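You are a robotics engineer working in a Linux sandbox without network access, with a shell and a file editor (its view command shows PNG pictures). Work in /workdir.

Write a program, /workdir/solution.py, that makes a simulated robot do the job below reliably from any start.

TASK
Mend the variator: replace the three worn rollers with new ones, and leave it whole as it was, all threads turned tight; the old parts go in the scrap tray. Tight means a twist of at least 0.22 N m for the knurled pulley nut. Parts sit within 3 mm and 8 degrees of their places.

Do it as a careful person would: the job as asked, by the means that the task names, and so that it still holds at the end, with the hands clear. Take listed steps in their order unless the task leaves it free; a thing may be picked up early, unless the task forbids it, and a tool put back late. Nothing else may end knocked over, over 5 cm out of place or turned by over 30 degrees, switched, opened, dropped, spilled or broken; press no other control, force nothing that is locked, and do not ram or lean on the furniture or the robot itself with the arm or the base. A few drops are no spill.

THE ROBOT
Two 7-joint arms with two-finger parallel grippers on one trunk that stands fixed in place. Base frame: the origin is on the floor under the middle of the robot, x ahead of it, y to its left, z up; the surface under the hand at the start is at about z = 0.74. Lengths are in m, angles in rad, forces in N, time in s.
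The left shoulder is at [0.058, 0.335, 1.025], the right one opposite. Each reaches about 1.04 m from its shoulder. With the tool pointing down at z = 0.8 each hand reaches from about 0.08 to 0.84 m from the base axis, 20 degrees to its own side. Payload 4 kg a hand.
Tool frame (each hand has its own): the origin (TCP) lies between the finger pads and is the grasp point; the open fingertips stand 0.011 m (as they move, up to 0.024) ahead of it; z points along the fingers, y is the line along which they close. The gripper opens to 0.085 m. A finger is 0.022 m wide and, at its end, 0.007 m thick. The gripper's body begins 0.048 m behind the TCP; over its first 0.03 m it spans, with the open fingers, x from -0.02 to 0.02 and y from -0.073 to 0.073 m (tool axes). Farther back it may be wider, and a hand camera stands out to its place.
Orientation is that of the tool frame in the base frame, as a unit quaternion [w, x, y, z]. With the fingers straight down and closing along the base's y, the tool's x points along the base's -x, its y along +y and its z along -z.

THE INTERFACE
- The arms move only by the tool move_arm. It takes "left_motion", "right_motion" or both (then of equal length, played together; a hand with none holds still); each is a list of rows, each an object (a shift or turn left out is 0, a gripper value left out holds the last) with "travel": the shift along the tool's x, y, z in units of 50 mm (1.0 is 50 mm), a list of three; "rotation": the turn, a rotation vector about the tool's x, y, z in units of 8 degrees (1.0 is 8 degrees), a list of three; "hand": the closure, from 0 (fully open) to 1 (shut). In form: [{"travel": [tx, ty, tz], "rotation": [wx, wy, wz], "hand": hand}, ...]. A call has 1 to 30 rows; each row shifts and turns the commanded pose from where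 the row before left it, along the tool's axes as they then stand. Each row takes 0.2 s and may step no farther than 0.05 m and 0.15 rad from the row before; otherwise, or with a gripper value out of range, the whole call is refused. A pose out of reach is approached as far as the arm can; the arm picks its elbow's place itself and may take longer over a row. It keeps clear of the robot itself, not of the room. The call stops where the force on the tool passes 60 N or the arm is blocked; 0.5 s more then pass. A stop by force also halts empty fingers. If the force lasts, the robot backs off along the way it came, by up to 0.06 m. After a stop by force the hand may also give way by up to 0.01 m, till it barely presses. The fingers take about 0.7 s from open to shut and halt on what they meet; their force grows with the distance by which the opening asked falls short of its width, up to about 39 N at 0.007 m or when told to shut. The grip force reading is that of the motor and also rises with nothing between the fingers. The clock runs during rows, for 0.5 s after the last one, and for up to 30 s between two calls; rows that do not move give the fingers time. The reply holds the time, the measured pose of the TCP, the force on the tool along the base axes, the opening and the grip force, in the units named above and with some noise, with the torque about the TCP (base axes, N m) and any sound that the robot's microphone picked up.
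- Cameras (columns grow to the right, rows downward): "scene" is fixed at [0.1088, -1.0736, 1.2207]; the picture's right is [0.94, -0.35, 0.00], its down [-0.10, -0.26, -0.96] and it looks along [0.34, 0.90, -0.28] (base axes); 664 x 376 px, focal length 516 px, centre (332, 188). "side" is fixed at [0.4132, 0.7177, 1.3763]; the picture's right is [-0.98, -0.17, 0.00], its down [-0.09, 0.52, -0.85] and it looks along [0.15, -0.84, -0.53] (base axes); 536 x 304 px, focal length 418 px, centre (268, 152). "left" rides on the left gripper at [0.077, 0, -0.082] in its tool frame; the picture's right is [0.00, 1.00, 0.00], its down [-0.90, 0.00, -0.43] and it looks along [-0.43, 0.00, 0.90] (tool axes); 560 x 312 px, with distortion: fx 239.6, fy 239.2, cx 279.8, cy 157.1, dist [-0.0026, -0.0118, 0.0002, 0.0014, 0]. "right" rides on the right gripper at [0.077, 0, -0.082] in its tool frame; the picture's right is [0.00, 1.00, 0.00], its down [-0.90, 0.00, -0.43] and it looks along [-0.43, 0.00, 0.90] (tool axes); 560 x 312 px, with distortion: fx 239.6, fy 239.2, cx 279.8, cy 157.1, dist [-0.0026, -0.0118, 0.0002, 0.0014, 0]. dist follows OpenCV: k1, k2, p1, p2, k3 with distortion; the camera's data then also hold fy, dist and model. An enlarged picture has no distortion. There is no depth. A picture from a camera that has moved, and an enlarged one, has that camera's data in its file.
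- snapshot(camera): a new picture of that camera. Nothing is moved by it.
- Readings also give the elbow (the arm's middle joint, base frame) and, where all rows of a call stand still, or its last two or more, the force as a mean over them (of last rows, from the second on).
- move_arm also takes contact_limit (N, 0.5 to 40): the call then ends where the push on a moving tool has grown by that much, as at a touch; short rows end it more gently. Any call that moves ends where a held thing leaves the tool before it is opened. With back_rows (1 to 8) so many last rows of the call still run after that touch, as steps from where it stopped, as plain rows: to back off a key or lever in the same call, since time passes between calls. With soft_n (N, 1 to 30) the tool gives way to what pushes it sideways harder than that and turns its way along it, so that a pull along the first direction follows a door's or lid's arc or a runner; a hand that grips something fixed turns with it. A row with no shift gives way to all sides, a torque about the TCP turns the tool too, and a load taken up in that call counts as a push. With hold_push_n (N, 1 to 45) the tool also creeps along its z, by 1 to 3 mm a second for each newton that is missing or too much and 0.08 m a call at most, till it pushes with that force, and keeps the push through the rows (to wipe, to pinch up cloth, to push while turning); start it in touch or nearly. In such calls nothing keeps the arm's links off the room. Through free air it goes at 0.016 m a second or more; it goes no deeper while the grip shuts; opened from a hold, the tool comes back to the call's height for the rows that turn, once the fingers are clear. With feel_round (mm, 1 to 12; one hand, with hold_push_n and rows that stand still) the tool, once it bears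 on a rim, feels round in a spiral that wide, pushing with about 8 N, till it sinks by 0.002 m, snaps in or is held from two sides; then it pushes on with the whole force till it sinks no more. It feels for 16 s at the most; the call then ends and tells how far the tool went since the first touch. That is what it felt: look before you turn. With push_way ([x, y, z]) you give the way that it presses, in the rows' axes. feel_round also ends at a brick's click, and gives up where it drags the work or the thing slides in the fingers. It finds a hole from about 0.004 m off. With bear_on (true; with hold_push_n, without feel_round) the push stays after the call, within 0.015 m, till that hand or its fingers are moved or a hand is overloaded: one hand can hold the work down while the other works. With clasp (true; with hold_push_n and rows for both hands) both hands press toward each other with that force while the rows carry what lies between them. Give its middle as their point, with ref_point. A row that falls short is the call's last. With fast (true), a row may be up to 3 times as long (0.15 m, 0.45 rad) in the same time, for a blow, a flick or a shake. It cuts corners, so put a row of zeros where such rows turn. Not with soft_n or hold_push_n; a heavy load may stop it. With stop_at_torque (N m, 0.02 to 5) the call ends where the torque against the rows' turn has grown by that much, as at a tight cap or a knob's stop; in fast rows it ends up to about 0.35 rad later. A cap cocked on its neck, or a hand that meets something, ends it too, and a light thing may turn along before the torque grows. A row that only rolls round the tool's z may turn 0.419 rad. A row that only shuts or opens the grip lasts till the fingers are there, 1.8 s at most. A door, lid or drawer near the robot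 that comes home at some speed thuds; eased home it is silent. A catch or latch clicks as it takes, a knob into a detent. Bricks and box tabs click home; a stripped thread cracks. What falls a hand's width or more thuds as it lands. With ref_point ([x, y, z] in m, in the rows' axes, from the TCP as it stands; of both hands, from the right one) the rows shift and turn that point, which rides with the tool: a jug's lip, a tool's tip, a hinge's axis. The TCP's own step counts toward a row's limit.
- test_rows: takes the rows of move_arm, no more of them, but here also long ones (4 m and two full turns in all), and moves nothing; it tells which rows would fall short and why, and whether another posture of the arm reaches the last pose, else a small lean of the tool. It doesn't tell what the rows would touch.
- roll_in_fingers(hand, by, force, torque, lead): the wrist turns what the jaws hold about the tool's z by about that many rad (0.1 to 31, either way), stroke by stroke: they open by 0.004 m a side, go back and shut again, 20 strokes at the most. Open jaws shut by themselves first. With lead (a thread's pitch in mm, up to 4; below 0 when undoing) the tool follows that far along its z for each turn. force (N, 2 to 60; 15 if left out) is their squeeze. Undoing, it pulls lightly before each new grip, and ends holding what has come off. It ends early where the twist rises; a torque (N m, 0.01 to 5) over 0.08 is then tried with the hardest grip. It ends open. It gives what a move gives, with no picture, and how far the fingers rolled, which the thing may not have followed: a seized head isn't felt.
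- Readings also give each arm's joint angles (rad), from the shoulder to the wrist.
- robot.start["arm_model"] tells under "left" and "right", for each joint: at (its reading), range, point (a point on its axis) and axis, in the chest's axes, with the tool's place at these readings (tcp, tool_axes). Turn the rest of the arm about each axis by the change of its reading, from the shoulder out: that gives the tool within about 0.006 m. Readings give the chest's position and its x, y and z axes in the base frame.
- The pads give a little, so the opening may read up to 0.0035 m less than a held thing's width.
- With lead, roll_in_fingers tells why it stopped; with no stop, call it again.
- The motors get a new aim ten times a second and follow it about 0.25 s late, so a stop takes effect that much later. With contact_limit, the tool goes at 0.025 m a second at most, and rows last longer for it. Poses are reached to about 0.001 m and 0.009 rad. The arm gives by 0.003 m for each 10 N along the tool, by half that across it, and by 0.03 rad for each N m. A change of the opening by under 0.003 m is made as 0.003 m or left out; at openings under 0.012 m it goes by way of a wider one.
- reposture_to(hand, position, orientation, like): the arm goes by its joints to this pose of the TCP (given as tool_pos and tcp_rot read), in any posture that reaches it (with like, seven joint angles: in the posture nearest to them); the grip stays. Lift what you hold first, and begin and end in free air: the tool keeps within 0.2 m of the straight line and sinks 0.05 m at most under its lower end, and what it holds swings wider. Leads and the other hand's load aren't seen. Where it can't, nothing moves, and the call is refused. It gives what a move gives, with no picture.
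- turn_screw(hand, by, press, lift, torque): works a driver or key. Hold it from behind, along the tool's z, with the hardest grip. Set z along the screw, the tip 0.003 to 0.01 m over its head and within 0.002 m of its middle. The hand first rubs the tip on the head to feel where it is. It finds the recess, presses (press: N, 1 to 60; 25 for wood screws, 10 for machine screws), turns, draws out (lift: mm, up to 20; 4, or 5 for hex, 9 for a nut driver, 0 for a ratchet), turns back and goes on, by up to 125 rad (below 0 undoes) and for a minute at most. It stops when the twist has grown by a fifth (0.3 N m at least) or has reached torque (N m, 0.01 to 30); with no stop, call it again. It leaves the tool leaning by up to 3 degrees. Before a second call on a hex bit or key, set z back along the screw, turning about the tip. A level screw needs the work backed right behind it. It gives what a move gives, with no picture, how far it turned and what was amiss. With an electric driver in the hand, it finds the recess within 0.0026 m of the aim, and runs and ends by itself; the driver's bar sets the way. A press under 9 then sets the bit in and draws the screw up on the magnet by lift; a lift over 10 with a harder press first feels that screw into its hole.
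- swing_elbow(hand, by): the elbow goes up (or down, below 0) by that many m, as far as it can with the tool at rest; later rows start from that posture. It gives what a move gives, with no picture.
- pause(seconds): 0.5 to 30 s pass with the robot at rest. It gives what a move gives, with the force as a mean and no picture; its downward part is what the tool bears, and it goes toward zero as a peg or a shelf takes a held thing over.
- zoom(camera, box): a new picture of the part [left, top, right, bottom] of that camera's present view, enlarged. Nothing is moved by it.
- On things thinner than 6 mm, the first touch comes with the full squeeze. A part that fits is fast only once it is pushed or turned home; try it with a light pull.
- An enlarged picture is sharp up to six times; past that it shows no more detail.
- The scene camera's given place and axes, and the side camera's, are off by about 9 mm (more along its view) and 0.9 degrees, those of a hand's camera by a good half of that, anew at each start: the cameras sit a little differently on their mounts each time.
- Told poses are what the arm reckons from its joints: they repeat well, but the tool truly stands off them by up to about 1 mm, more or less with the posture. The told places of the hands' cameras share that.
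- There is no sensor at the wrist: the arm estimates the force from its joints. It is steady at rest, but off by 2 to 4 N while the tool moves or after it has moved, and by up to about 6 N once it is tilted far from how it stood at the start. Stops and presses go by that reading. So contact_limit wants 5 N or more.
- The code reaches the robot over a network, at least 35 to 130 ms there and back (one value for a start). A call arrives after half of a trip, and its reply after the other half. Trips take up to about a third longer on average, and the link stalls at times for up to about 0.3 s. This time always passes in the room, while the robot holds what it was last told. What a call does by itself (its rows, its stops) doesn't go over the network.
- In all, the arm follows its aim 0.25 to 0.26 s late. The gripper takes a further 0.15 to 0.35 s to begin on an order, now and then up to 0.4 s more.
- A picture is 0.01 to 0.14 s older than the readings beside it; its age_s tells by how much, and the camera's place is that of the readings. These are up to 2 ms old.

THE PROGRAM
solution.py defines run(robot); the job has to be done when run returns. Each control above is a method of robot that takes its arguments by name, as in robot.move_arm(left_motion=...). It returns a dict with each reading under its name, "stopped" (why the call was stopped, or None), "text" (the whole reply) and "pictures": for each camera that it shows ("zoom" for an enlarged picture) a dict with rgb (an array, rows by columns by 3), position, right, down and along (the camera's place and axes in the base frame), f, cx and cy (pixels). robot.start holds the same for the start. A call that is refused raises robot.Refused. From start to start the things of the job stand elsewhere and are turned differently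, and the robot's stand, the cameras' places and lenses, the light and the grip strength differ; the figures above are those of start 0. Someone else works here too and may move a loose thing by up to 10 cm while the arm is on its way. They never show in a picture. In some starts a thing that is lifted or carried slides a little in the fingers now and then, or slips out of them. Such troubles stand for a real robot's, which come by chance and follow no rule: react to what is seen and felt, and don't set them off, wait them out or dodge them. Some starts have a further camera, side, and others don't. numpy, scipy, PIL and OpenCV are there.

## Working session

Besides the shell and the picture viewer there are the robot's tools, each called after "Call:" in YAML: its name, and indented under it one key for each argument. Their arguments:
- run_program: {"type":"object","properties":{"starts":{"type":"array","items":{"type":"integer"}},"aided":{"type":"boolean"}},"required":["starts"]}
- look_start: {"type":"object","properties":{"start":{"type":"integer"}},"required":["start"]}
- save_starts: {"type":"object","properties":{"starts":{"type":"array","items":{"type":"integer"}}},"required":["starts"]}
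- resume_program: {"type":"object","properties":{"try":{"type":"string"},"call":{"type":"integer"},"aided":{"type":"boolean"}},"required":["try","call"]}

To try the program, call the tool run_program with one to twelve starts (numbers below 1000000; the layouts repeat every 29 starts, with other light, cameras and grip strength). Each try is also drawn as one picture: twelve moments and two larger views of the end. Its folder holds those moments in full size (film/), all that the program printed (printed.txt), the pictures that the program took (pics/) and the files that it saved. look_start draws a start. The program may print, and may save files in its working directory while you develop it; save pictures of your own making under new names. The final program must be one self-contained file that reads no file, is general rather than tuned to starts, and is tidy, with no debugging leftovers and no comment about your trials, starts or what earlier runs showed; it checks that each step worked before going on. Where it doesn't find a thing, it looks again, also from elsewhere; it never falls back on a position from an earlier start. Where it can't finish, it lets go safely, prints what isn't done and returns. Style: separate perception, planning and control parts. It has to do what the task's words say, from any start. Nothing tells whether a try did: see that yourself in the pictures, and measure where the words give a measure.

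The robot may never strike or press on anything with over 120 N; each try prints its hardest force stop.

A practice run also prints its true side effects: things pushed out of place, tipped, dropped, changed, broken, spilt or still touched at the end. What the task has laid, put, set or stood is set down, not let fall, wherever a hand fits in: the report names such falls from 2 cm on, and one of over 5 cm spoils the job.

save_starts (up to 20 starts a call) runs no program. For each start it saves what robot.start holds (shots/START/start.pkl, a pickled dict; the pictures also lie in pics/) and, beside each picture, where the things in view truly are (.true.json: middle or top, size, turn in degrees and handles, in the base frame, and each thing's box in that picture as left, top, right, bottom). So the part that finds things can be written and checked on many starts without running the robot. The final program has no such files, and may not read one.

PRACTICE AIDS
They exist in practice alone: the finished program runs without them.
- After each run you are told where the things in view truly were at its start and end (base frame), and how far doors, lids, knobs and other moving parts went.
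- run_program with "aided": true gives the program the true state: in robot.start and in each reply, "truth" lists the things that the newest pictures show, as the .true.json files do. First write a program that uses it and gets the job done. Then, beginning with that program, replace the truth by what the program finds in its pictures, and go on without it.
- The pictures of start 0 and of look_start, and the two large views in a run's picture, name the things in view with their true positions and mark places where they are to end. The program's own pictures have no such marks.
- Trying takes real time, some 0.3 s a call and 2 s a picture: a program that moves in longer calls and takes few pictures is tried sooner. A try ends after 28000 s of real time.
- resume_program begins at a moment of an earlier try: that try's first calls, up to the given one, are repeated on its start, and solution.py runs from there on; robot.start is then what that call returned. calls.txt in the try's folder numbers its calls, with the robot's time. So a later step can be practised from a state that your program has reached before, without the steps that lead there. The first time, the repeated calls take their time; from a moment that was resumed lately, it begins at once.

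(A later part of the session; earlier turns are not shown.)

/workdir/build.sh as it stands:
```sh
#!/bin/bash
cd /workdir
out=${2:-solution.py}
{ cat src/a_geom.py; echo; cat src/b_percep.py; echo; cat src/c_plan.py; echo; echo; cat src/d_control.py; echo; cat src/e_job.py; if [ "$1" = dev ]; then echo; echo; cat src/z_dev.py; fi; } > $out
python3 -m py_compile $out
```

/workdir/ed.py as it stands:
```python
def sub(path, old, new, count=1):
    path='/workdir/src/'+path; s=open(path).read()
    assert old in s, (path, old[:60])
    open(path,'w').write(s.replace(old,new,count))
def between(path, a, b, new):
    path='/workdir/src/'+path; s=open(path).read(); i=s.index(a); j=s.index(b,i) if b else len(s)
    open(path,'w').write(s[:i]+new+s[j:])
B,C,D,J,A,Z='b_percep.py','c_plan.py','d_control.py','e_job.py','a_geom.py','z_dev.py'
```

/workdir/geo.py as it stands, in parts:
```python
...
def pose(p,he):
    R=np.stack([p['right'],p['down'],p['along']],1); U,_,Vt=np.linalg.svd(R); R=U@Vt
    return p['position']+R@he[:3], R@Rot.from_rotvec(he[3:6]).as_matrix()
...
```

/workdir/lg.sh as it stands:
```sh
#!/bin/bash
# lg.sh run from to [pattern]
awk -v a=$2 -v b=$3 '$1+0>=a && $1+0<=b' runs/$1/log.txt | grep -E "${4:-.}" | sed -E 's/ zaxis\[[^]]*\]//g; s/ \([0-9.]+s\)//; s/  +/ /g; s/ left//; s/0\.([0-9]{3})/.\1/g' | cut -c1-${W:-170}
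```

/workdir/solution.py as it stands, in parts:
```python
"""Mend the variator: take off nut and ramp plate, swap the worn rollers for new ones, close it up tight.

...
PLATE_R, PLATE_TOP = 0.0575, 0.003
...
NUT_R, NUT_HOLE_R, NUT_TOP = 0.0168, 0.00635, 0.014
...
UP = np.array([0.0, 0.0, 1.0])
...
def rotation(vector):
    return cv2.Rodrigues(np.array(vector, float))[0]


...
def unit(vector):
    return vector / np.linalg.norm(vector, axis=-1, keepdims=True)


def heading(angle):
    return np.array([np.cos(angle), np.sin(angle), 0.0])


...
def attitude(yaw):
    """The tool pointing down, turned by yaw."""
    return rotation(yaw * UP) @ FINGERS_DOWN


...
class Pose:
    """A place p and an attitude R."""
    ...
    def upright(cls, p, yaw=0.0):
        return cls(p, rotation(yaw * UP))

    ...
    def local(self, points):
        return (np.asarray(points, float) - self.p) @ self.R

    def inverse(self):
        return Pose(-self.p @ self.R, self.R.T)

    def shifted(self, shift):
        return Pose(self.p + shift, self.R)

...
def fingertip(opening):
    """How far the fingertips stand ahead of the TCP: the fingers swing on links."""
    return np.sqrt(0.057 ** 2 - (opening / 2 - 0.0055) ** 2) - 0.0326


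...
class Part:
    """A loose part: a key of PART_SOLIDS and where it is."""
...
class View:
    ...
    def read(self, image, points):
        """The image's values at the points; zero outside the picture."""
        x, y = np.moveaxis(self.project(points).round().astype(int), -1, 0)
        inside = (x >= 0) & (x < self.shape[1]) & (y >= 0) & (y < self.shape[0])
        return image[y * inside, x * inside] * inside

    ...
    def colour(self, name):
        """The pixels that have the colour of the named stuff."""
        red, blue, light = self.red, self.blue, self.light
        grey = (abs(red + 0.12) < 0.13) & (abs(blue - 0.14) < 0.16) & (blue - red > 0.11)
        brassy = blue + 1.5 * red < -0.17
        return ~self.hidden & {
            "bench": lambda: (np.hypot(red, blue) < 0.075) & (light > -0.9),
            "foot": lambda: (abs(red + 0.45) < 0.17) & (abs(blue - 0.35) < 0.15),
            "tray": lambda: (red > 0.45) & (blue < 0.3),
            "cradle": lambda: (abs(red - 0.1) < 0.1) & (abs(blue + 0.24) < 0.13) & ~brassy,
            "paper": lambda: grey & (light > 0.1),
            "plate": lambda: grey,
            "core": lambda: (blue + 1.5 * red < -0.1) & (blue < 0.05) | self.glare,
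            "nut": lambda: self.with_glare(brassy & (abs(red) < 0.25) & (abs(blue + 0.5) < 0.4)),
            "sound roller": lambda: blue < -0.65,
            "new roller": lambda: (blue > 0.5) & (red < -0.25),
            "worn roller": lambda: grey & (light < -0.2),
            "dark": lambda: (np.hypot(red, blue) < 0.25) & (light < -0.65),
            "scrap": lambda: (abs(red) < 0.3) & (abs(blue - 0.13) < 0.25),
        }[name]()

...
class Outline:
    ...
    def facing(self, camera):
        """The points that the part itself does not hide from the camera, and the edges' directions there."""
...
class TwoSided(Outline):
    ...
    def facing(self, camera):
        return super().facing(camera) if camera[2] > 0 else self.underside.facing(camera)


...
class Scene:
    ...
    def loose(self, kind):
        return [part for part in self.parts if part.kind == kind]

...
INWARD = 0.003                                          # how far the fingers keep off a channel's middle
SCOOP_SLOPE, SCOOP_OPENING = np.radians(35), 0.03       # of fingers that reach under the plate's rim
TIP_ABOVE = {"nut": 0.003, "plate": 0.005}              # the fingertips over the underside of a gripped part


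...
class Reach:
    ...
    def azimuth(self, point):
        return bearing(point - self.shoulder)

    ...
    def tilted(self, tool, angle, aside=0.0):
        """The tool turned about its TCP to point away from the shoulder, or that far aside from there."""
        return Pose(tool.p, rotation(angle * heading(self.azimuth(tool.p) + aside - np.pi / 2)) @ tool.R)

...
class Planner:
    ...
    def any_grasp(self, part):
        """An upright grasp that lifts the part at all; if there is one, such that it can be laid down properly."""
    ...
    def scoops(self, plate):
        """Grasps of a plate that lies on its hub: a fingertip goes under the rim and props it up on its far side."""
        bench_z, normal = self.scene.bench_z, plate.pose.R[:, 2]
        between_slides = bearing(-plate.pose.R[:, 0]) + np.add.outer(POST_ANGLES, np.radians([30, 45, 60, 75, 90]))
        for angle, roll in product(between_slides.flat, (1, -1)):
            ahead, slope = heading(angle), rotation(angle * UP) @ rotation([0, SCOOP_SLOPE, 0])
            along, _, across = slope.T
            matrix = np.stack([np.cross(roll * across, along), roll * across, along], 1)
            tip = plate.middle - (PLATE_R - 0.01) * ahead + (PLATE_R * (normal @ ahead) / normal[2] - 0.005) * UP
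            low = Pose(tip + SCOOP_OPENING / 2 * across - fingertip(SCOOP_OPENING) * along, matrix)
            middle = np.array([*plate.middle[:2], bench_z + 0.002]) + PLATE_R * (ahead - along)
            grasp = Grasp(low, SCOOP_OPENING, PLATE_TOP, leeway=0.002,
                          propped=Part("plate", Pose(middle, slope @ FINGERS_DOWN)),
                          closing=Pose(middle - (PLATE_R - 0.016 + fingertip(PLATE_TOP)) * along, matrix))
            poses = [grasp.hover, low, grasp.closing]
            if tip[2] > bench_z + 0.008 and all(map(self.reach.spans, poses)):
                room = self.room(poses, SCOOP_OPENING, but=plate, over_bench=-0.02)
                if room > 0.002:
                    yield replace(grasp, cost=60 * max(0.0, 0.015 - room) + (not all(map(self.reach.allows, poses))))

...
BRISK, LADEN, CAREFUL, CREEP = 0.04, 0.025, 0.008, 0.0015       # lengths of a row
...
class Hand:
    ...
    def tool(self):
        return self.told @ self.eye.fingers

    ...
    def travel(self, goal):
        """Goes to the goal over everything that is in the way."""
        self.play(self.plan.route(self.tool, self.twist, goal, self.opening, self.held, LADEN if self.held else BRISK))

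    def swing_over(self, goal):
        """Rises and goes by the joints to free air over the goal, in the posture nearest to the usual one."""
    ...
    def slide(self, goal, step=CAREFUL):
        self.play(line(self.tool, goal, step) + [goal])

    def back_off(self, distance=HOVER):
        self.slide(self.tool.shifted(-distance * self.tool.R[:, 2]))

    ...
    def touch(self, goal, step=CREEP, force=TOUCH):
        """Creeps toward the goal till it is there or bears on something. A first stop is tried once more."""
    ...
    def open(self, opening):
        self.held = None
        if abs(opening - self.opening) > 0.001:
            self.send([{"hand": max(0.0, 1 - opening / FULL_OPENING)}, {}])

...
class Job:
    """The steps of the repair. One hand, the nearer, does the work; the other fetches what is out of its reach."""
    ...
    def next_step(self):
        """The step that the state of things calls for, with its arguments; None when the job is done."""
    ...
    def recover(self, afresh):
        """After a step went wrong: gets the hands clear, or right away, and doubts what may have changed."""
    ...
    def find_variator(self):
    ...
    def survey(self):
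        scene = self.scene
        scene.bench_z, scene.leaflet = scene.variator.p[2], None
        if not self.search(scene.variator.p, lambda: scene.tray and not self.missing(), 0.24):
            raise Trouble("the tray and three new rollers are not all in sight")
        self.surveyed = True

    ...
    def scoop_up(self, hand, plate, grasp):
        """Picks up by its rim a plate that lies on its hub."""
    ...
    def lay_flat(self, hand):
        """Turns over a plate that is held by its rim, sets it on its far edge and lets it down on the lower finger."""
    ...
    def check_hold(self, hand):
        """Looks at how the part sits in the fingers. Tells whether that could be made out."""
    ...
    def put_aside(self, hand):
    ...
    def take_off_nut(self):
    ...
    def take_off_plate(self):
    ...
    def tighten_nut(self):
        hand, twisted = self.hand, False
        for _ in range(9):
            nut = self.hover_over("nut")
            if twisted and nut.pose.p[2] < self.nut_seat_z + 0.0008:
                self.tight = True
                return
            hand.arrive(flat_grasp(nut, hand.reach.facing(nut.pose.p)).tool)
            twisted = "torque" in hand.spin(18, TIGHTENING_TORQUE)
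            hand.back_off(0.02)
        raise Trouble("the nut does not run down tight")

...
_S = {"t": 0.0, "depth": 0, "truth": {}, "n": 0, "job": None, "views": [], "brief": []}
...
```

View /workdir/runs/028_start8/film.png

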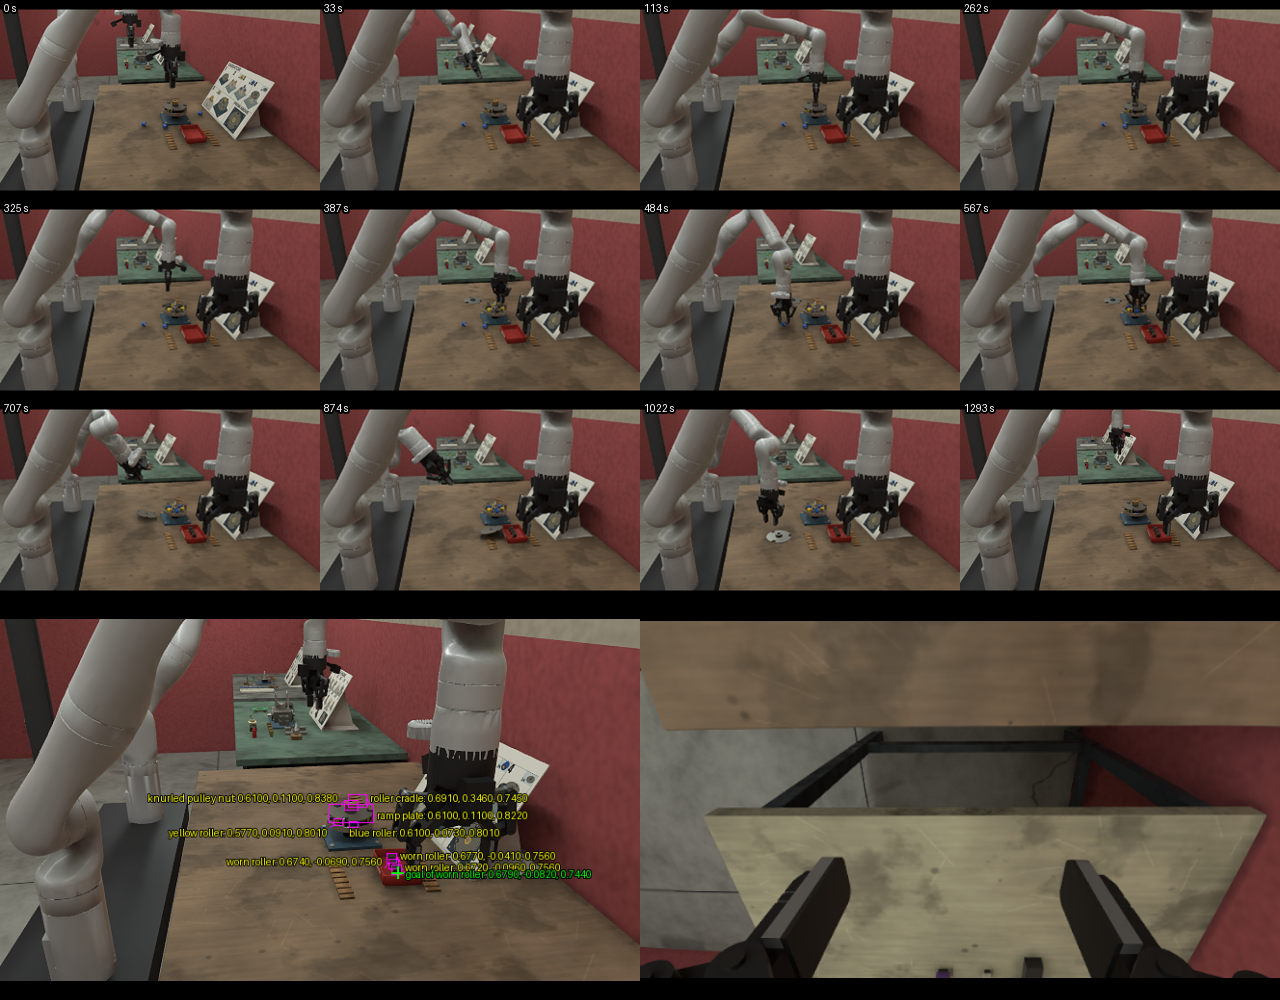

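```bash
cd /workdir && cat > e_.py <<'EOF'
from ed import *
sub(C, "SCOOP_SLOPE, SCOOP_OPENING = np.radians(35), 0.03       # of fingers that reach under the plate's rim\n",
       "SCOOP_SLOPE, SCOOP_OPENING = np.radians(35), 0.03       # of fingers that reach under the plate's rim\nSCOOP_DEPTH = 0.028                                     # and how far they reach in from the rim\n")
sub(C, "(PLATE_R - 0.016 + fingertip(PLATE_TOP))", "(PLATE_R - SCOOP_DEPTH + fingertip(PLATE_TOP))")
EOF
python3 e_.py && cat > x6.py <<'EOF'
_scoop = Job.scoop_up
def _scoop2(self, hand, plate, grasp):
    try:
        _scoop(self, hand, plate, grasp)
    finally:
        hand.robot.zoom(camera="scene", box=[100, 100, 600, 376])
        t = _S["truth"].get("ramp plate")
        if t:
            q = hand.tool.local(t[0]["centre"])
            print(f"depth asked {SCOOP_DEPTH * 1000:.0f} true {(PLATE_R - q[2] + fingertip(0.003)) * 1000:.0f} x {q[0] * 1000:.0f} o {hand.opening:.4f}", end="; ")
Job.scoop_up = _scoop2

def EXPERIMENT(robot):
    global SCOOP_DEPTH
    job = Job(robot)
    job.find_variator(); job.survey(); job.take_off_nut(); job.put_aside(job.hand); job.take_off_plate()
    hand, scene = job.hand, job.scene
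    for cycle in range(6):
        SCOOP_DEPTH = (0.016, 0.028, 0.036)[cycle % 3]
        point = scene.variator.p * [1, 1, 0] + [-0.1, 0.2 + 0.02 * cycle, 0.985]
        z = heading(hand.reach.azimuth(point)) * np.cos(0.35) + UP * np.sin(0.35)
        y = unit(np.cross(UP, z)); R = np.stack([np.cross(y, z), y, z], 1)
        R = R if R[2, 0] < 0 else R @ rotation(np.pi * UP)
        hand.slide(hand.tool.shifted(0.1 * UP), LADEN)
        hand.swing_over(Pose(point, R))
        hand.slide(Pose(point, R))
        hand.open(0.06)
        robot.pause(seconds=2)
        hand.swing_over(Pose(point - [0.1, 0, 0], attitude(hand.reach.facing(point))))
        job.last_trouble_at, job.channels_checked = point, True
        print("\ncycle", cycle, end=": ")
        for _ in range(16):
            plates = scene.loose("plate")
            if plates and plates[0].pose.R[2, 2] > 0.99 and not job.helper.held and not hand.held:
                step = job.take_loose, plates[0]
            elif hand.held and hand.held.pose.tilt < 0.5 and hand.held is not job.misfit:
                print("OK", end="")
                break
            else:
                job.channels_checked, scene.channels = True, scene.channels or ["worn roller", "sound roller"] * 3
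                step = job.next_step()
            try:
                step[0](*step[1:])
            except (Trouble, robot.Refused) as trouble:
                print(f"[{step[0].__name__}: {str(trouble)[:50]}]", end=" ")
                job.recover(False)
        else:
            break
    print()
    _S["brief"].clear()
EOF
./build.sh dev && cat x6.py >> solution.py
```

```text
(no output)
```

Call:
run_program:
  starts: [1,8,0]
  aided: true

```text
start 1: the program ran to its end; ended at 325 s after 80 calls; force stops 0; side effects: ramp plate is still touched; picture: runs/029_start1/film.png
truly, at the start (base frame, m): blue roller middle [0.465, -0.079, 0.751], turned -81.0 degrees; blue roller middle [0.725, 0.151, 0.751], turned -142.0 degrees; yellow roller middle [0.61, 0.148, 0.801], turned 90.0 degrees; blue roller middle [0.522, 0.063, 0.751], turned -66.0 degrees; yellow roller middle [0.577, 0.091, 0.801], turned -150.0 degrees; ramp plate middle [0.611, 0.11, 0.822], turned -90.0 degrees; knurled pulley nut middle [0.61, 0.11, 0.838], turned -90.0 degrees; worn roller middle [0.577, 0.129, 0.801], turned 150.0 degrees; scrap tray top [0.635, -0.139, 0.744], turned -91.0 degrees; roller cradle middle [0.54, -0.11, 0.745], turned -90.0 degrees; roller cradle middle [0.68, 0.33, 0.745], turned -90.0 degrees; scrap tray middle [0.635, -0.139, 0.754], turned -91.0 degrees; roller cradle middle [0.73, -0.11, 0.745], turned -90.0 degrees
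truly, at the end (base frame, m): blue roller middle [0.465, -0.079, 0.751], turned -81.0 degrees; yellow roller middle [0.643, 0.091, 0.801], turned -30.0 degrees; blue roller middle [0.725, 0.151, 0.751], turned -142.0 degrees; yellow roller middle [0.61, 0.148, 0.801], turned 90.0 degrees; blue roller middle [0.522, 0.063, 0.751], turned -66.0 degrees; yellow roller middle [0.577, 0.091, 0.801], turned -150.0 degrees; ramp plate middle [0.611, 0.11, 0.998], turned -90.0 degrees; knurled pulley nut middle [0.594, 0.264, 0.747], turned -90.0 degrees; worn roller middle [0.61, 0.072, 0.801], turned -90.0 degrees; worn roller middle [0.643, 0.129, 0.801], turned 30.0 degrees; worn roller middle [0.577, 0.129, 0.801], turned 150.0 degrees; scrap tray top [0.635, -0.139, 0.744], turned -91.0 degrees; leaflet middle [0.893, 0.04, 0.873], turned -96.0 degrees; roller cradle middle [0.68, 0.33, 0.745], turned -90.0 degrees; roller cradle middle [0.54, -0.11, 0.745], turned -90.0 degrees; scrap tray middle [0.635, -0.139, 0.754], turned -91.0 degrees
325s  67, in call
           ~~~~~~~~~~~~^^
Refused: it found no way there; nothing moved

start 8: the program ran to its end; ended at 324 s after 78 calls; force stops 0; side effects: ramp plate is still touched; picture: runs/029_start8/film.png
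truly, at the start (base frame, m): blue roller middle [0.439, 0.056, 0.751], turned -110.0 degrees; blue roller middle [0.76, 0.138, 0.751], turned -131.0 degrees; blue roller middle [0.539, 0.01, 0.751], turned -158.0 degrees; yellow roller middle [0.577, 0.091, 0.801], turned -150.0 degrees; ramp plate middle [0.61, 0.11, 0.822], turned -90.0 degrees; knurled pulley nut middle [0.61, 0.11, 0.838], turned -90.0 degrees; worn roller middle [0.61, 0.072, 0.801], turned -90.0 degrees; scrap tray top [0.651, -0.082, 0.744], turned -89.0 degrees; roller cradle middle [0.54, -0.11, 0.745], turned -90.0 degrees; scrap tray middle [0.651, -0.082, 0.754], turned -89.0 degrees; roller cradle middle [0.73, -0.11, 0.745], turned -90.0 degrees
truly, at the end (base frame, m): blue roller middle [0.439, 0.056, 0.751], turned -110.0 degrees; yellow roller middle [0.643, 0.091, 0.801], turned -30.0 degrees; blue roller middle [0.76, 0.138, 0.751], turned -131.0 degrees; blue roller middle [0.539, 0.01, 0.751], turned -158.0 degrees; yellow roller middle [0.577, 0.091, 0.801], turned -150.0 degrees; ramp plate middle [0.61, 0.11, 1.0], turned -90.0 degrees; knurled pulley nut middle [0.598, 0.265, 0.747], turned -60.0 degrees; worn roller middle [0.61, 0.072, 0.801], turned -90.0 degrees; worn roller middle [0.643, 0.129, 0.801], turned 30.0 degrees; worn roller middle [0.577, 0.129, 0.801], turned 150.0 degrees; scrap tray top [0.651, -0.082, 0.744], turned -89.0 degrees; scrap tray middle [0.651, -0.082, 0.754], turned -89.0 degrees; roller cradle middle [0.54, -0.11, 0.745], turned -90.0 degrees; roller cradle middle [0.68, 0.33, 0.745], turned -90.0 degrees; leaflet middle [0.916, 0.066, 0.873], turned -88.0 degrees; roller cradle middle [0.73, -0.11, 0.745], turned -90.0 degrees
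324s  67, in call
           ~~~~~~~~~~~~^^
Refused: it found no way there; nothing moved

start 0: the program ran to its end; ended at 352 s after 87 calls; force stops 0; side effects: ramp plate is still touched; picture: runs/029_start0/film.png
truly, at the start (base frame, m): blue roller middle [0.551, 0.081, 0.751], turned 71.0 degrees; blue roller middle [0.798, -0.014, 0.751], turned 172.0 degrees; yellow roller middle [0.66, 0.098, 0.801], turned 90.0 degrees; blue roller middle [0.418, -0.157, 0.751], turned -13.0 degrees; yellow roller middle [0.627, 0.041, 0.801], turned -150.0 degrees; ramp plate middle [0.661, 0.06, 0.822], turned -90.0 degrees; knurled pulley nut middle [0.66, 0.06, 0.838], turned -90.0 degrees; worn roller middle [0.66, 0.022, 0.801], turned -90.0 degrees; worn roller middle [0.627, 0.079, 0.801], turned 150.0 degrees; scrap tray top [0.696, -0.126, 0.744], turned -94.0 degrees; roller cradle middle [0.59, -0.16, 0.745], turned -90.0 degrees; roller cradle middle [0.73, 0.28, 0.745], turned -90.0 degrees; scrap tray middle [0.696, -0.126, 0.754], turned -94.0 degrees; roller cradle middle [0.78, -0.16, 0.745], turned -90.0 degrees
truly, at the end (base frame, m): blue roller middle [0.551, 0.081, 0.751], turned 71.0 degrees; yellow roller middle [0.693, 0.041, 0.801], turned -30.0 degrees; blue roller middle [0.798, -0.014, 0.751], turned 172.0 degrees; yellow roller middle [0.66, 0.098, 0.801], turned 90.0 degrees; blue roller middle [0.418, -0.157, 0.751], turned -13.0 degrees; yellow roller middle [0.627, 0.041, 0.801], turned -150.0 degrees; ramp plate middle [0.66, 0.06, 1.0], turned -91.0 degrees; knurled pulley nut middle [0.644, 0.216, 0.747], turned 88.0 degrees; worn roller middle [0.66, 0.022, 0.801], turned -90.0 degrees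; worn roller middle [0.693, 0.079, 0.801], turned 30.0 degrees; worn roller middle [0.627, 0.079, 0.801], turned 150.0 degrees; scrap tray top [0.696, -0.126, 0.744], turned -94.0 degrees; scrap tray middle [0.696, -0.126, 0.754], turned -94.0 degrees; leaflet middle [0.937, 0.047, 0.873], turned -86.0 degrees; roller cradle middle [0.59, -0.16, 0.745], turned -90.0 degrees; roller cradle middle [0.73, 0.28, 0.745], turned -90.0 degrees
352s  67, in call
           ~~~~~~~~~~~~^^
Refused: it found no way there; nothing moved
```

```bash
cd /workdir && python3 - <<'EOF'
s=open('x6.py').read()
a=s.index("        z = heading("); b=s.index("        hand.open(0.06)")
s=s[:a]+'''        hand.slide(hand.tool.shifted(0.1 * UP), LADEN)
        for aside, roll in product((-1.2, -0.9, -1.5), (0, np.pi)):
            z = heading(hand.reach.azimuth(point) + aside) * np.cos(0.3) + UP * np.sin(0.3)
            y = unit(np.cross(UP, z)); R = np.stack([np.cross(y, z), y, z], 1) @ rotation(roll * UP)
            with suppress(robot.Refused):
                hand.swing_over(Pose(point, R))
                break
'''+s[b:]
s=s.replace("[-0.1, 0.2 + 0.02 * cycle, 0.985]","[-0.12 + 0.015 * cycle, 0.24, 1.02]").replace("hand.swing_over(Pose(point - [0.1, 0, 0],","hand.swing_over(Pose(point,")
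open('x6.py','w').write(s)
EOF
./build.sh dev && cat x6.py >> solution.py
```

```text
(no output)
```

Call:
run_program:
  starts: [1,8]
  aided: true

```text
start 1: the program ran to its end; ended at 644 s after 315 calls; force stops 0; side effects: ramp plate is still touched; ramp plate was dropped, not set down; picture: runs/030_start1/film.png
truly, at the start (base frame, m): blue roller middle [0.465, -0.079, 0.751], turned -81.0 degrees; blue roller middle [0.725, 0.151, 0.751], turned -142.0 degrees; yellow roller middle [0.61, 0.148, 0.801], turned 90.0 degrees; blue roller middle [0.522, 0.063, 0.751], turned -66.0 degrees; yellow roller middle [0.577, 0.091, 0.801], turned -150.0 degrees; ramp plate middle [0.611, 0.11, 0.822], turned -90.0 degrees; knurled pulley nut middle [0.61, 0.11, 0.838], turned -90.0 degrees; worn roller middle [0.577, 0.129, 0.801], turned 150.0 degrees; scrap tray top [0.635, -0.139, 0.744], turned -91.0 degrees; roller cradle middle [0.54, -0.11, 0.745], turned -90.0 degrees; roller cradle middle [0.68, 0.33, 0.745], turned -90.0 degrees; scrap tray middle [0.635, -0.139, 0.754], turned -91.0 degrees; roller cradle middle [0.73, -0.11, 0.745], turned -90.0 degrees
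truly, at the end (base frame, m): blue roller middle [0.465, -0.079, 0.751], turned -81.0 degrees; yellow roller middle [0.643, 0.091, 0.801], turned -30.0 degrees; blue roller middle [0.725, 0.151, 0.751], turned -142.0 degrees; yellow roller middle [0.611, 0.147, 0.801], turned 90.0 degrees; blue roller middle [0.522, 0.063, 0.751], turned -66.0 degrees; yellow roller middle [0.577, 0.091, 0.801], turned -150.0 degrees; ramp plate middle [0.404, 0.025, 0.779], turned -83.0 degrees; knurled pulley nut middle [0.596, 0.264, 0.747], turned -61.0 degrees; worn roller middle [0.61, 0.072, 0.801], turned -90.0 degrees; worn roller middle [0.643, 0.129, 0.801], turned 30.0 degrees; worn roller middle [0.577, 0.128, 0.801], turned 150.0 degrees; scrap tray top [0.635, -0.139, 0.744], turned -91.0 degrees; roller cradle middle [0.54, -0.11, 0.745], turned -90.0 degrees; scrap tray middle [0.635, -0.139, 0.754], turned -91.0 degrees; roller cradle middle [0.73, -0.11, 0.745], turned -90.0 degrees; roller cradle middle [0.68, 0.33, 0.745], turned -90.0 degrees

cycle 0: OK
cycle 1: OK
cycle 2: OK
cycle 3: OK
cycle 4: OK
cycle 5: OK
643s END

start 8: the program ran to its end; ended at 308 s after 66 calls; force stops 0; side effects: none; picture: runs/030_start8/film.png
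truly, at the start (base frame, m): blue roller middle [0.439, 0.056, 0.751], turned -110.0 degrees; blue roller middle [0.76, 0.138, 0.751], turned -131.0 degrees; blue roller middle [0.539, 0.01, 0.751], turned -158.0 degrees; yellow roller middle [0.577, 0.091, 0.801], turned -150.0 degrees; ramp plate middle [0.61, 0.11, 0.822], turned -90.0 degrees; knurled pulley nut middle [0.61, 0.11, 0.838], turned -90.0 degrees; worn roller middle [0.61, 0.072, 0.801], turned -90.0 degrees; scrap tray top [0.651, -0.082, 0.744], turned -89.0 degrees; roller cradle middle [0.54, -0.11, 0.745], turned -90.0 degrees; scrap tray middle [0.651, -0.082, 0.754], turned -89.0 degrees; roller cradle middle [0.73, -0.11, 0.745], turned -90.0 degrees
truly, at the end (base frame, m): blue roller middle [0.439, 0.056, 0.751], turned -110.0 degrees; blue roller middle [0.76, 0.138, 0.751], turned -131.0 degrees; blue roller middle [0.539, 0.01, 0.751], turned -158.0 degrees; yellow roller middle [0.577, 0.091, 0.801], turned -150.0 degrees; ramp plate middle [0.61, 0.11, 0.822], turned -90.0 degrees; knurled pulley nut middle [0.594, 0.265, 0.747], turned -59.0 degrees; worn roller middle [0.61, 0.072, 0.801], turned -90.0 degrees; scrap tray top [0.651, -0.082, 0.744], turned -89.0 degrees; roller cradle middle [0.68, 0.33, 0.745], turned -90.0 degrees; scrap tray middle [0.651, -0.082, 0.754], turned -89.0 degrees; leaflet middle [0.916, 0.066, 0.873], turned -88.0 degrees; roller cradle middle [0.54, -0.11, 0.745], turned -90.0 degrees; roller cradle middle [0.73, -0.11, 0.745], turned -90.0 degrees
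308s travel the nut slipped out of the fingers ; 308s in _send2
    return _send(self, rows, **k)
  File "solution.py", line 1564, in send
    raise Trouble(f"the {kind} slipped out of the fingers")
<run_path>.Trouble: the nut slipped out of the fingers
```

```bash
cd /workdir && W=200 ./lg.sh 030_start1 320 700 "swing_over|match_plate.*->" | head -12 && python3 - <<'EOF'
s=open('x6.py').read()
s=s.replace("np.cos(0.3) + UP * np.sin(0.3)","np.cos(0.65) + UP * np.sin(0.65)").replace("0.24, 1.02]","0.24, 1.1]").replace("hand.open(0.06)","hand.open(0.084)")
s=s.replace('''    job.find_variator(); job.survey(); job.take_off_nut(); job.put_aside(job.hand); job.take_off_plate()
''','''    while not (job.hand.held and job.hand.held.kind == "plate"):
        step = job.next_step()
        try:
            step[0](*step[1:])
        except Trouble:
            job.recover(False)
''')
open('x6.py','w').write(s)
EOF
./build.sh dev && cat x6.py >> solution.py
```

```text
 328.1 #80 swing_over P(.4897,.3503,1.0200|y2.0) at P(.4891,.3511,1.0197|y1.9) tw3.18/3.13 o.0604 F[0.7, -1.3, -1.4]
 334.1 #84 match_plate [V82, V84] [.6097 .1103 .8135] .0850 [-.045 -0.03 -.015 0. .015 0.03 ] -> P(.6098,.1096,.8142|y-1.0) agree 0.89 TRUE err_mm [-0.2 -0.4 0.7] yaw -91.0 tilt 0
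 364.9 #102 swing_over P(.5047,.3503,1.0200|y2.0) at P(.5048,.3505,1.0198|y1.8) tw3.19/3.13 o.0604 F[-0.6, 1.4, -0.9]
 370.9 #106 match_plate [V104, V106] [.6097 .1103 .8135] .0850 [-.045 -0.03 -.015 0. .015 0.03 ] -> P(.6012,.1148,.8390|y1.3) agree 0.91 TRUE err_mm [ 2.2 -4.2 1.5] yaw -103.0 tilt 40
 380.7 #113 match_plate [V113, V111] [.6012 .1148 .839 ] .0250 [-.024 -.012 0. .012 .024] -> P(.6010,.1149,.8388|y1.3) agree 0.92 TRUE err_mm [ 2. -4.1 1.3] yaw -103.0 tilt 40
 444.9 #154 swing_over P(.5197,.3503,1.0200|y1.9) at P(.5199,.3506,1.0197|y1.9) tw3.19/3.14 o.0604 F[0.9, -0.3, -1.2]
 460.0 #164 match_plate [V164] [.4026 .0193 .7395] .0500 [0. .025 0.05 .075] -> P(.4027,.0242,.7382|y1.7) agree 1.00 TRUE err_mm [-2.3 0.2 -1.3] yaw -88.0 tilt 0
 496.1 #188 swing_over P(.5347,.3503,1.0200|y1.8) at P(.5349,.3509,1.0203|y1.8) tw3.19/3.14 o.0604 F[-0.2, 1.0, -0.3]
 511.6 #198 match_plate [V198] [.4025 .0189 .7395] .0500 [0. .025 0.05 .075] -> P(.4025,.0239,.7382|y2.7) agree 1.00 TRUE err_mm [-2.5 -0.1 -1.3] yaw -87.0 tilt 0
 547.4 #222 swing_over P(.5497,.3503,1.0200|y1.8) at P(.5498,.3507,1.0205|y1.9) tw3.21/3.14 o.0604 F[-0.7, -0.2, -0.8]
 563.2 #232 match_plate [V232] [.4068 .029 .7395] .0500 [0. .025 0.05 .075] -> P(.3903,.0215,.7298|y3.3) agree 0.93 TRUE err_mm [-14.7 -2.5 -9.7] yaw -85.0 tilt 0
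 574.9 #239 match_plate [V237, V239] [.3903 .0215 .7298] .0250 [-.024 -.012 0. .012 .024] -> P(.4044,.0241,.7401|y4.1) agree 0.94 TRUE err_mm [-0.6 0.1 0.6] yaw -85.0 tilt 0
```

Call:
run_program:
  starts: [1]
  aided: true

```text
start 1: the program ran to its end; ended at 736 s after 371 calls; force stops 0; side effects: blue roller on the floor; ramp plate is still touched; ramp plate was dropped, not set down; picture: runs/031_start1/film.png
truly, at the start (base frame, m): blue roller middle [0.465, -0.079, 0.751], turned -81.0 degrees; blue roller middle [0.725, 0.151, 0.751], turned -142.0 degrees; yellow roller middle [0.61, 0.148, 0.801], turned 90.0 degrees; blue roller middle [0.522, 0.063, 0.751], turned -66.0 degrees; yellow roller middle [0.577, 0.091, 0.801], turned -150.0 degrees; ramp plate middle [0.611, 0.11, 0.822], turned -90.0 degrees; knurled pulley nut middle [0.61, 0.11, 0.838], turned -90.0 degrees; worn roller middle [0.577, 0.129, 0.801], turned 150.0 degrees; scrap tray top [0.635, -0.139, 0.744], turned -91.0 degrees; roller cradle middle [0.54, -0.11, 0.745], turned -90.0 degrees; roller cradle middle [0.68, 0.33, 0.745], turned -90.0 degrees; scrap tray middle [0.635, -0.139, 0.754], turned -91.0 degrees; roller cradle middle [0.73, -0.11, 0.745], turned -90.0 degrees
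truly, at the end (base frame, m): blue roller middle [0.465, -0.079, 0.751], turned -81.0 degrees; yellow roller middle [0.643, 0.091, 0.801], turned -30.0 degrees; blue roller middle [0.725, 0.151, 0.751], turned -142.0 degrees; yellow roller middle [0.61, 0.148, 0.801], turned 90.0 degrees; blue roller middle [0.797, -0.655, 0.012], turned -39.0 degrees; yellow roller middle [0.577, 0.09, 0.802], turned -150.0 degrees; ramp plate middle [0.546, 0.391, 0.778], turned 23.0 degrees; knurled pulley nut middle [0.595, 0.264, 0.747], turned -90.0 degrees; worn roller middle [0.61, 0.072, 0.801], turned -90.0 degrees; worn roller middle [0.643, 0.129, 0.801], turned 30.0 degrees; worn roller middle [0.578, 0.129, 0.801], turned 150.0 degrees; scrap tray top [0.635, -0.139, 0.744], turned -91.0 degrees; roller cradle middle [0.68, 0.33, 0.745], turned -90.0 degrees

cycle 0: OK
cycle 1: OK
cycle 2: depth asked 36 true 28 x 4 o 0.0300; [take_loose: the fingers missed the plate] depth asked 36 true 28 x 0 o 0.0300; [take_loose: the fingers missed the plate] OK
cycle 3: OK
cycle 4: OK
cycle 5: OK
736s END
```

```bash
cd /workdir && W=220 ./lg.sh 031_start1 320 800 "swing_over|locate plate|TROUBLE|scoop_up|>>" | head -40
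```

```text
 338.9 #88 >> move_arm ['heard: thud']
 344.8 #91 swing_over P(.4897,.3501,1.1000|y2.0) at P(.4894,.3505,1.1000|y1.9) tw3.18/3.14 o.0840 F[1.0, 2.1, -1.3]
 376.7 #110 >> move_arm ['heard: thud']
 382.3 #113 swing_over P(.5047,.3501,1.1000|y1.9) at P(.5042,.3505,1.1005|y2.1) tw3.20/3.14 o.0844 F[-0.9, 1.1, -1.7]
 409.8 #132 locate plate:P(.4928,.1041,.7505|y32.6) [V130, V132] .7396 -> P(.4929,.1044,.7518|y32.6) TRUE err_mm [-0.1 -1.6 0.3] yaw -57.0 tilt 12
 435.6 #148 >> move_arm ['heard: thud']
 441.2 #151 swing_over P(.5197,.3501,1.1000|y1.9) at P(.5196,.3506,1.1003|y1.8) tw3.19/3.14 o.0848 F[0.0, 0.3, -1.2]
 468.4 #170 locate plate:P(.5035,.1084,.7723|y147.6) [V168, V170] .7396 -> P(.5036,.1088,.7741|y148.1) TRUE err_mm [-4.4 -1.2 15.6] yaw -112.0 tilt 146
 468.4 #170 scoop_up plate:P(.5036,.1088,.7741|y148.1) G(P(.5220,.1647,.8088|y-16.9) o.030 w.003)
 476.6 #173 swing_over P(.5328,.1999,.8346|y-16.9) at P(.5331,.2003,1.0199|y-17.0) tw2.76/2.48 o.0296 F[-1.4, 1.4, -1.3]
 488.5 #178 !! TROUBLE grip the fingers missed the plate 0.0
 508.4 #192 locate plate:P(.5054,.1060,.7591|y150.8) [V190, V192] .7396 -> P(.5057,.1065,.7598|y150.9) TRUE err_mm [-1.3 1.5 17.3] yaw -120.0 tilt 167
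 508.4 #192 scoop_up plate:P(.5057,.1065,.7598|y150.9) G(P(.4656,.0642,.7797|y135.9) o.030 w.003)
 520.1 #195 swing_over P(.4399,.0377,.8055|y135.9) at P(.4395,.0376,1.0196|y136.0) tw0.80/0.66 o.0300 F[-1.4, -1.7, -1.8]
 533.0 #200 >> move_arm ["left hand out of reach, approached as far as the arm can: row 1 (row 1: the arm can't take that pose from this posture; short by 0.0 m and .052 rad)"]
 533.0 #200 !! TROUBLE grip the fingers missed the plate .0052
 538.2 #202 >> move_arm ['heard: thud, thud']
 554.2 #215 locate plate:P(.5117,.1041,.7702|y-31.3) [V213, V215] .7396 -> P(.5124,.1034,.7730|y-31.4) TRUE err_mm [ 5.4 -0.6 1.5] yaw 5.0 tilt 36
 589.9 #238 locate plate:P(.5480,.3920,.7396|y-1.4) [V236, V238] .7396 -> P(.5472,.3909,.7400|y-1.4) TRUE err_mm [ 0.2 -1.1 0.5] yaw 29.0 tilt 0
 612.4 #253 >> move_arm ['heard: thud']
 617.4 #256 swing_over P(.5347,.3501,1.1000|y1.8) at P(.5342,.3497,1.1002|y1.8) tw3.18/3.14 o.0844 F[-0.6, 2.1, 0.1]
 636.1 #269 locate plate:P(.5464,.3925,.7377|y-10.5) [V267, V269] .7396 -> P(.5465,.3909,.7399|y-10.5) TRUE err_mm [-0.5 -1.1 0.4] yaw 20.0 tilt 0
 656.9 #283 >> move_arm ['heard: thud']
 661.9 #286 swing_over P(.5497,.3501,1.1000|y1.8) at P(.5494,.3501,1.1002|y1.9) tw3.18/3.14 o.0840 F[-1.0, 0.9, -2.1]
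 680.9 #299 locate plate:P(.5453,.3928,.7374|y-6.4) [V297, V299] .7396 -> P(.5459,.3907,.7399|y-6.5) TRUE err_mm [-0.1 -0.3 0.4] yaw 24.0 tilt 0
 701.3 #313 >> move_arm ['heard: thud']
 706.5 #316 swing_over P(.5647,.3501,1.1000|y1.7) at P(.5648,.3499,1.0999|y1.6) tw3.17/3.14 o.0840 F[-1.5, 1.6, -1.7]
 725.4 #329 locate plate:P(.5453,.3918,.7373|y-11.3) [V327, V329] .7396 -> P(.5455,.3901,.7400|y-11.4) TRUE err_mm [-0.5 -0.9 0.5] yaw 19.0 tilt 0
```

```bash
cd /workdir && python3 - <<'EOF'
s=open('x6.py').read()
a=s.index("        point = scene.variator.p"); b=s.index("        job.last_trouble_at")
s=s[:a]+'''        way = heading(0.25 - 0.05 * cycle)
        point = hand.reach.shoulder * [1, 1, 0] + 0.55 * way + 0.95 * UP
        start = Pose(point, attitude(hand.reach.facing(point)))
        hand.travel(start)
        hand.slide(hand.reach.tilted(start.shifted(0.07 * way + 0.03 * UP), 1.95), LADEN)
        hand.open(0.084)
        robot.pause(seconds=2)
        hand.slide(start.shifted(0.03 * UP), LADEN)
'''+s[b:]
open('x6.py','w').write(s)
EOF
./build.sh dev && cat x6.py >> solution.py
```

```text
(no output)
```

Call:
run_program:
  starts: [1]
  aided: true

```text
start 1: the program ran to its end; ended at 1228 s after 588 calls; force stops 0; side effects: none; picture: runs/032_start1/film.png
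truly, at the start (base frame, m): blue roller middle [0.465, -0.079, 0.751], turned -81.0 degrees; blue roller middle [0.725, 0.151, 0.751], turned -142.0 degrees; yellow roller middle [0.61, 0.148, 0.801], turned 90.0 degrees; blue roller middle [0.522, 0.063, 0.751], turned -66.0 degrees; yellow roller middle [0.577, 0.091, 0.801], turned -150.0 degrees; ramp plate middle [0.611, 0.11, 0.822], turned -90.0 degrees; knurled pulley nut middle [0.61, 0.11, 0.838], turned -90.0 degrees; worn roller middle [0.577, 0.129, 0.801], turned 150.0 degrees; scrap tray top [0.635, -0.139, 0.744], turned -91.0 degrees; roller cradle middle [0.54, -0.11, 0.745], turned -90.0 degrees; roller cradle middle [0.68, 0.33, 0.745], turned -90.0 degrees; scrap tray middle [0.635, -0.139, 0.754], turned -91.0 degrees; roller cradle middle [0.73, -0.11, 0.745], turned -90.0 degrees
truly, at the end (base frame, m): blue roller middle [0.465, -0.079, 0.751], turned -81.0 degrees; yellow roller middle [0.643, 0.091, 0.801], turned -30.0 degrees; blue roller middle [0.725, 0.151, 0.751], turned -142.0 degrees; yellow roller middle [0.61, 0.148, 0.801], turned 90.0 degrees; blue roller middle [0.522, 0.063, 0.751], turned -66.0 degrees; yellow roller middle [0.577, 0.091, 0.801], turned -150.0 degrees; ramp plate middle [0.941, 0.409, 0.748], turned 130.0 degrees; knurled pulley nut middle [0.595, 0.265, 0.747], turned 91.0 degrees; worn roller middle [0.61, 0.072, 0.801], turned -90.0 degrees; worn roller middle [0.643, 0.129, 0.801], turned 30.0 degrees; worn roller middle [0.577, 0.129, 0.801], turned 150.0 degrees; scrap tray top [0.635, -0.139, 0.744], turned -91.0 degrees; roller cradle middle [0.54, -0.11, 0.745], turned -90.0 degrees; scrap tray middle [0.635, -0.139, 0.754], turned -91.0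 degrees

cycle 0: OK
cycle 1: OK
cycle 2: [find_missing: the left arm did not get there (out of reach)] [find_missing: a plate cannot be found] [find_missing: a plate cannot be found] [find_missing: a plate cannot be found] [find_missing: a plate cannot be found] [find_missing: a plate cannot be found] [find_missing: a plate cannot be found] [find_missing: a plate cannot be found] [find_missing: a plate cannot be found] [find_missing: a plate cannot be found] [find_missing: a plate cannot be found] [find_missing: a plate cannot be found] [find_missing: a plate cannot be found] [find_missing: a plate cannot be found] [find_missing: a plate cannot be found] [find_missing: a plate cannot be found] 
1228s END
```

```bash
cd /workdir && python3 - <<'EOF'
s=open('x6.py').read()
a=s.index("        way = heading(0.25"); b=s.index('        print("\\ncycle"')
s=s[:a]+'''        robot.zoom(camera="scene", box=[100, 100, 600, 376])
        nut = scene.loose("nut")[0]
        hand.travel(Pose([*nut.pose.p[:2], 0.9], attitude(hand.reach.facing(nut.pose.p))))
        robot.zoom(camera="scene", box=[0, 0, 664, 376])
        point = np.array(_S["truth"].get("knurled pulley nut", [{"centre": nut.pose.p}])[0]["centre"]) * [1, 1, 0] + (scene.bench_z + NUT_TOP) * UP
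        nut.pose.p[:2] = point[:2]
        job.check_hold(hand)
        lying_there = Pose.upright(point, (hand.tool @ hand.held.pose).yaw)
        goal = lying_there @ hand.held.pose.inverse()
        hand.slide(goal.shifted(0.02 * UP)); hand.touch(goal.shifted(-0.002 * UP)); hand.open(0.045); hand.back_off()
        fake = Part("plate", lying_there @ Pose(PLATE_TOP * UP, rotation([np.pi, 0, 0])))
        scene.parts = [p for p in scene.parts if p is not nut] + [fake]
        try:
            job.scoop_up(hand, fake, hand.plan.any_grasp(fake))
            scene.parts.append(nut)
            job.lay_flat(hand)
        except (Trouble, robot.Refused) as trouble:
            print("staging:", trouble)
            scene.parts += [nut] * (nut not in scene.parts)
            job.recover(False)
'''+s[b:]
s=s.replace("for _ in range(16):","for _ in range(9):")
open('x6.py','w').write(s)
EOF
./build.sh dev && cat x6.py >> solution.py
```

```text
(no output)
```

Call:
run_program:
  starts: [1,8]
  aided: true

```text
start 1: the program ran to its end; ended at 508 s after 201 calls; force stops 0; side effects: none; picture: runs/033_start1/film.png
truly, at the start (base frame, m): blue roller middle [0.465, -0.079, 0.751], turned -81.0 degrees; blue roller middle [0.725, 0.151, 0.751], turned -142.0 degrees; yellow roller middle [0.61, 0.148, 0.801], turned 90.0 degrees; blue roller middle [0.522, 0.063, 0.751], turned -66.0 degrees; yellow roller middle [0.577, 0.091, 0.801], turned -150.0 degrees; ramp plate middle [0.611, 0.11, 0.822], turned -90.0 degrees; knurled pulley nut middle [0.61, 0.11, 0.838], turned -90.0 degrees; worn roller middle [0.577, 0.129, 0.801], turned 150.0 degrees; scrap tray top [0.635, -0.139, 0.744], turned -91.0 degrees; roller cradle middle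 [0.54, -0.11, 0.745], turned -90.0 degrees; roller cradle middle [0.68, 0.33, 0.745], turned -90.0 degrees; scrap tray middle [0.635, -0.139, 0.754], turned -91.0 degrees; roller cradle middle [0.73, -0.11, 0.745], turned -90.0 degrees
truly, at the end (base frame, m): 
depth asked 16 true 8 x 1 o 0.0032; 
cycle 0: [take_loose: it found no way there; nothing moved] [take_loose: it found no way there; nothing moved] [take_loose: it found no way there; nothing moved] [take_loose: it found no way there; nothing moved] [take_loose: it found no way there; nothing moved] [take_loose: it found no way there; nothing moved] [take_loose: it found no way there; nothing moved] [take_loose: it found no way there; nothing moved] [take_loose: it found no way there; nothing moved] 
508s END

start 8: the program ran to its end; ended at 703 s after 262 calls; force stops 0; side effects: ramp plate is still touched; picture: runs/033_start8/film.png
truly, at the start (base frame, m): blue roller middle [0.439, 0.056, 0.751], turned -110.0 degrees; blue roller middle [0.76, 0.138, 0.751], turned -131.0 degrees; blue roller middle [0.539, 0.01, 0.751], turned -158.0 degrees; yellow roller middle [0.577, 0.091, 0.801], turned -150.0 degrees; ramp plate middle [0.61, 0.11, 0.822], turned -90.0 degrees; knurled pulley nut middle [0.61, 0.11, 0.838], turned -90.0 degrees; worn roller middle [0.61, 0.072, 0.801], turned -90.0 degrees; scrap tray top [0.651, -0.082, 0.744], turned -89.0 degrees; roller cradle middle [0.54, -0.11, 0.745], turned -90.0 degrees; scrap tray middle [0.651, -0.082, 0.754], turned -89.0 degrees; roller cradle middle [0.73, -0.11, 0.745], turned -90.0 degrees
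truly, at the end (base frame, m): blue roller middle [0.407, 0.073, 0.749], turned -137.0 degrees; yellow roller middle [0.643, 0.091, 0.801], turned -30.0 degrees; blue roller middle [0.76, 0.138, 0.751], turned -131.0 degrees; yellow roller middle [0.61, 0.148, 0.801], turned 90.0 degrees; blue roller middle [0.539, 0.01, 0.751], turned -158.0 degrees; yellow roller middle [0.577, 0.091, 0.801], turned -150.0 degrees; ramp plate middle [0.473, -0.043, 0.974], turned -134.0 degrees; knurled pulley nut middle [0.598, 0.264, 0.747], turned -60.0 degrees; worn roller middle [0.61, 0.072, 0.801], turned -90.0 degrees; worn roller middle [0.643, 0.129, 0.801], turned 30.0 degrees; worn roller middle [0.577, 0.129, 0.801], turned 150.0 degrees; scrap tray top [0.651, -0.082, 0.744], turned -89.0 degrees; roller cradle middle [0.544, -0.11, 0.745], turned -93.0 degrees; scrap tray middle [0.651, -0.082, 0.754], turned -89.0 degrees; roller cradle middle [0.73, -0.11, 0.745], turned -90.0 degrees
depth asked 16 true 7 x 0 o 0.0033; 
cycle 0: depth asked 16 true 6 x 2 o 0.0033; [put_aside: the plate slipped out of the fingers] OKdepth asked 28 true 7 x -1 o 0.0033; staging: the plate slipped out of the fingers

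cycle 1: OKdepth asked 36 true 15 x -1 o 0.0039; 
cycle 2: depth asked 36 true 14 x 2 o 0.0039; [put_aside: the plate slipped out of the fingers] depth asked 36 true 13 x 0 o 0.0045; [put_aside: it found no way there; nothing moved] [put_aside: it found no way there; nothing moved] [put_aside: it found no way there; nothing moved] [put_aside: it found no way there; nothing moved] [put_aside: it found no way there; nothing moved] 
703s END
```

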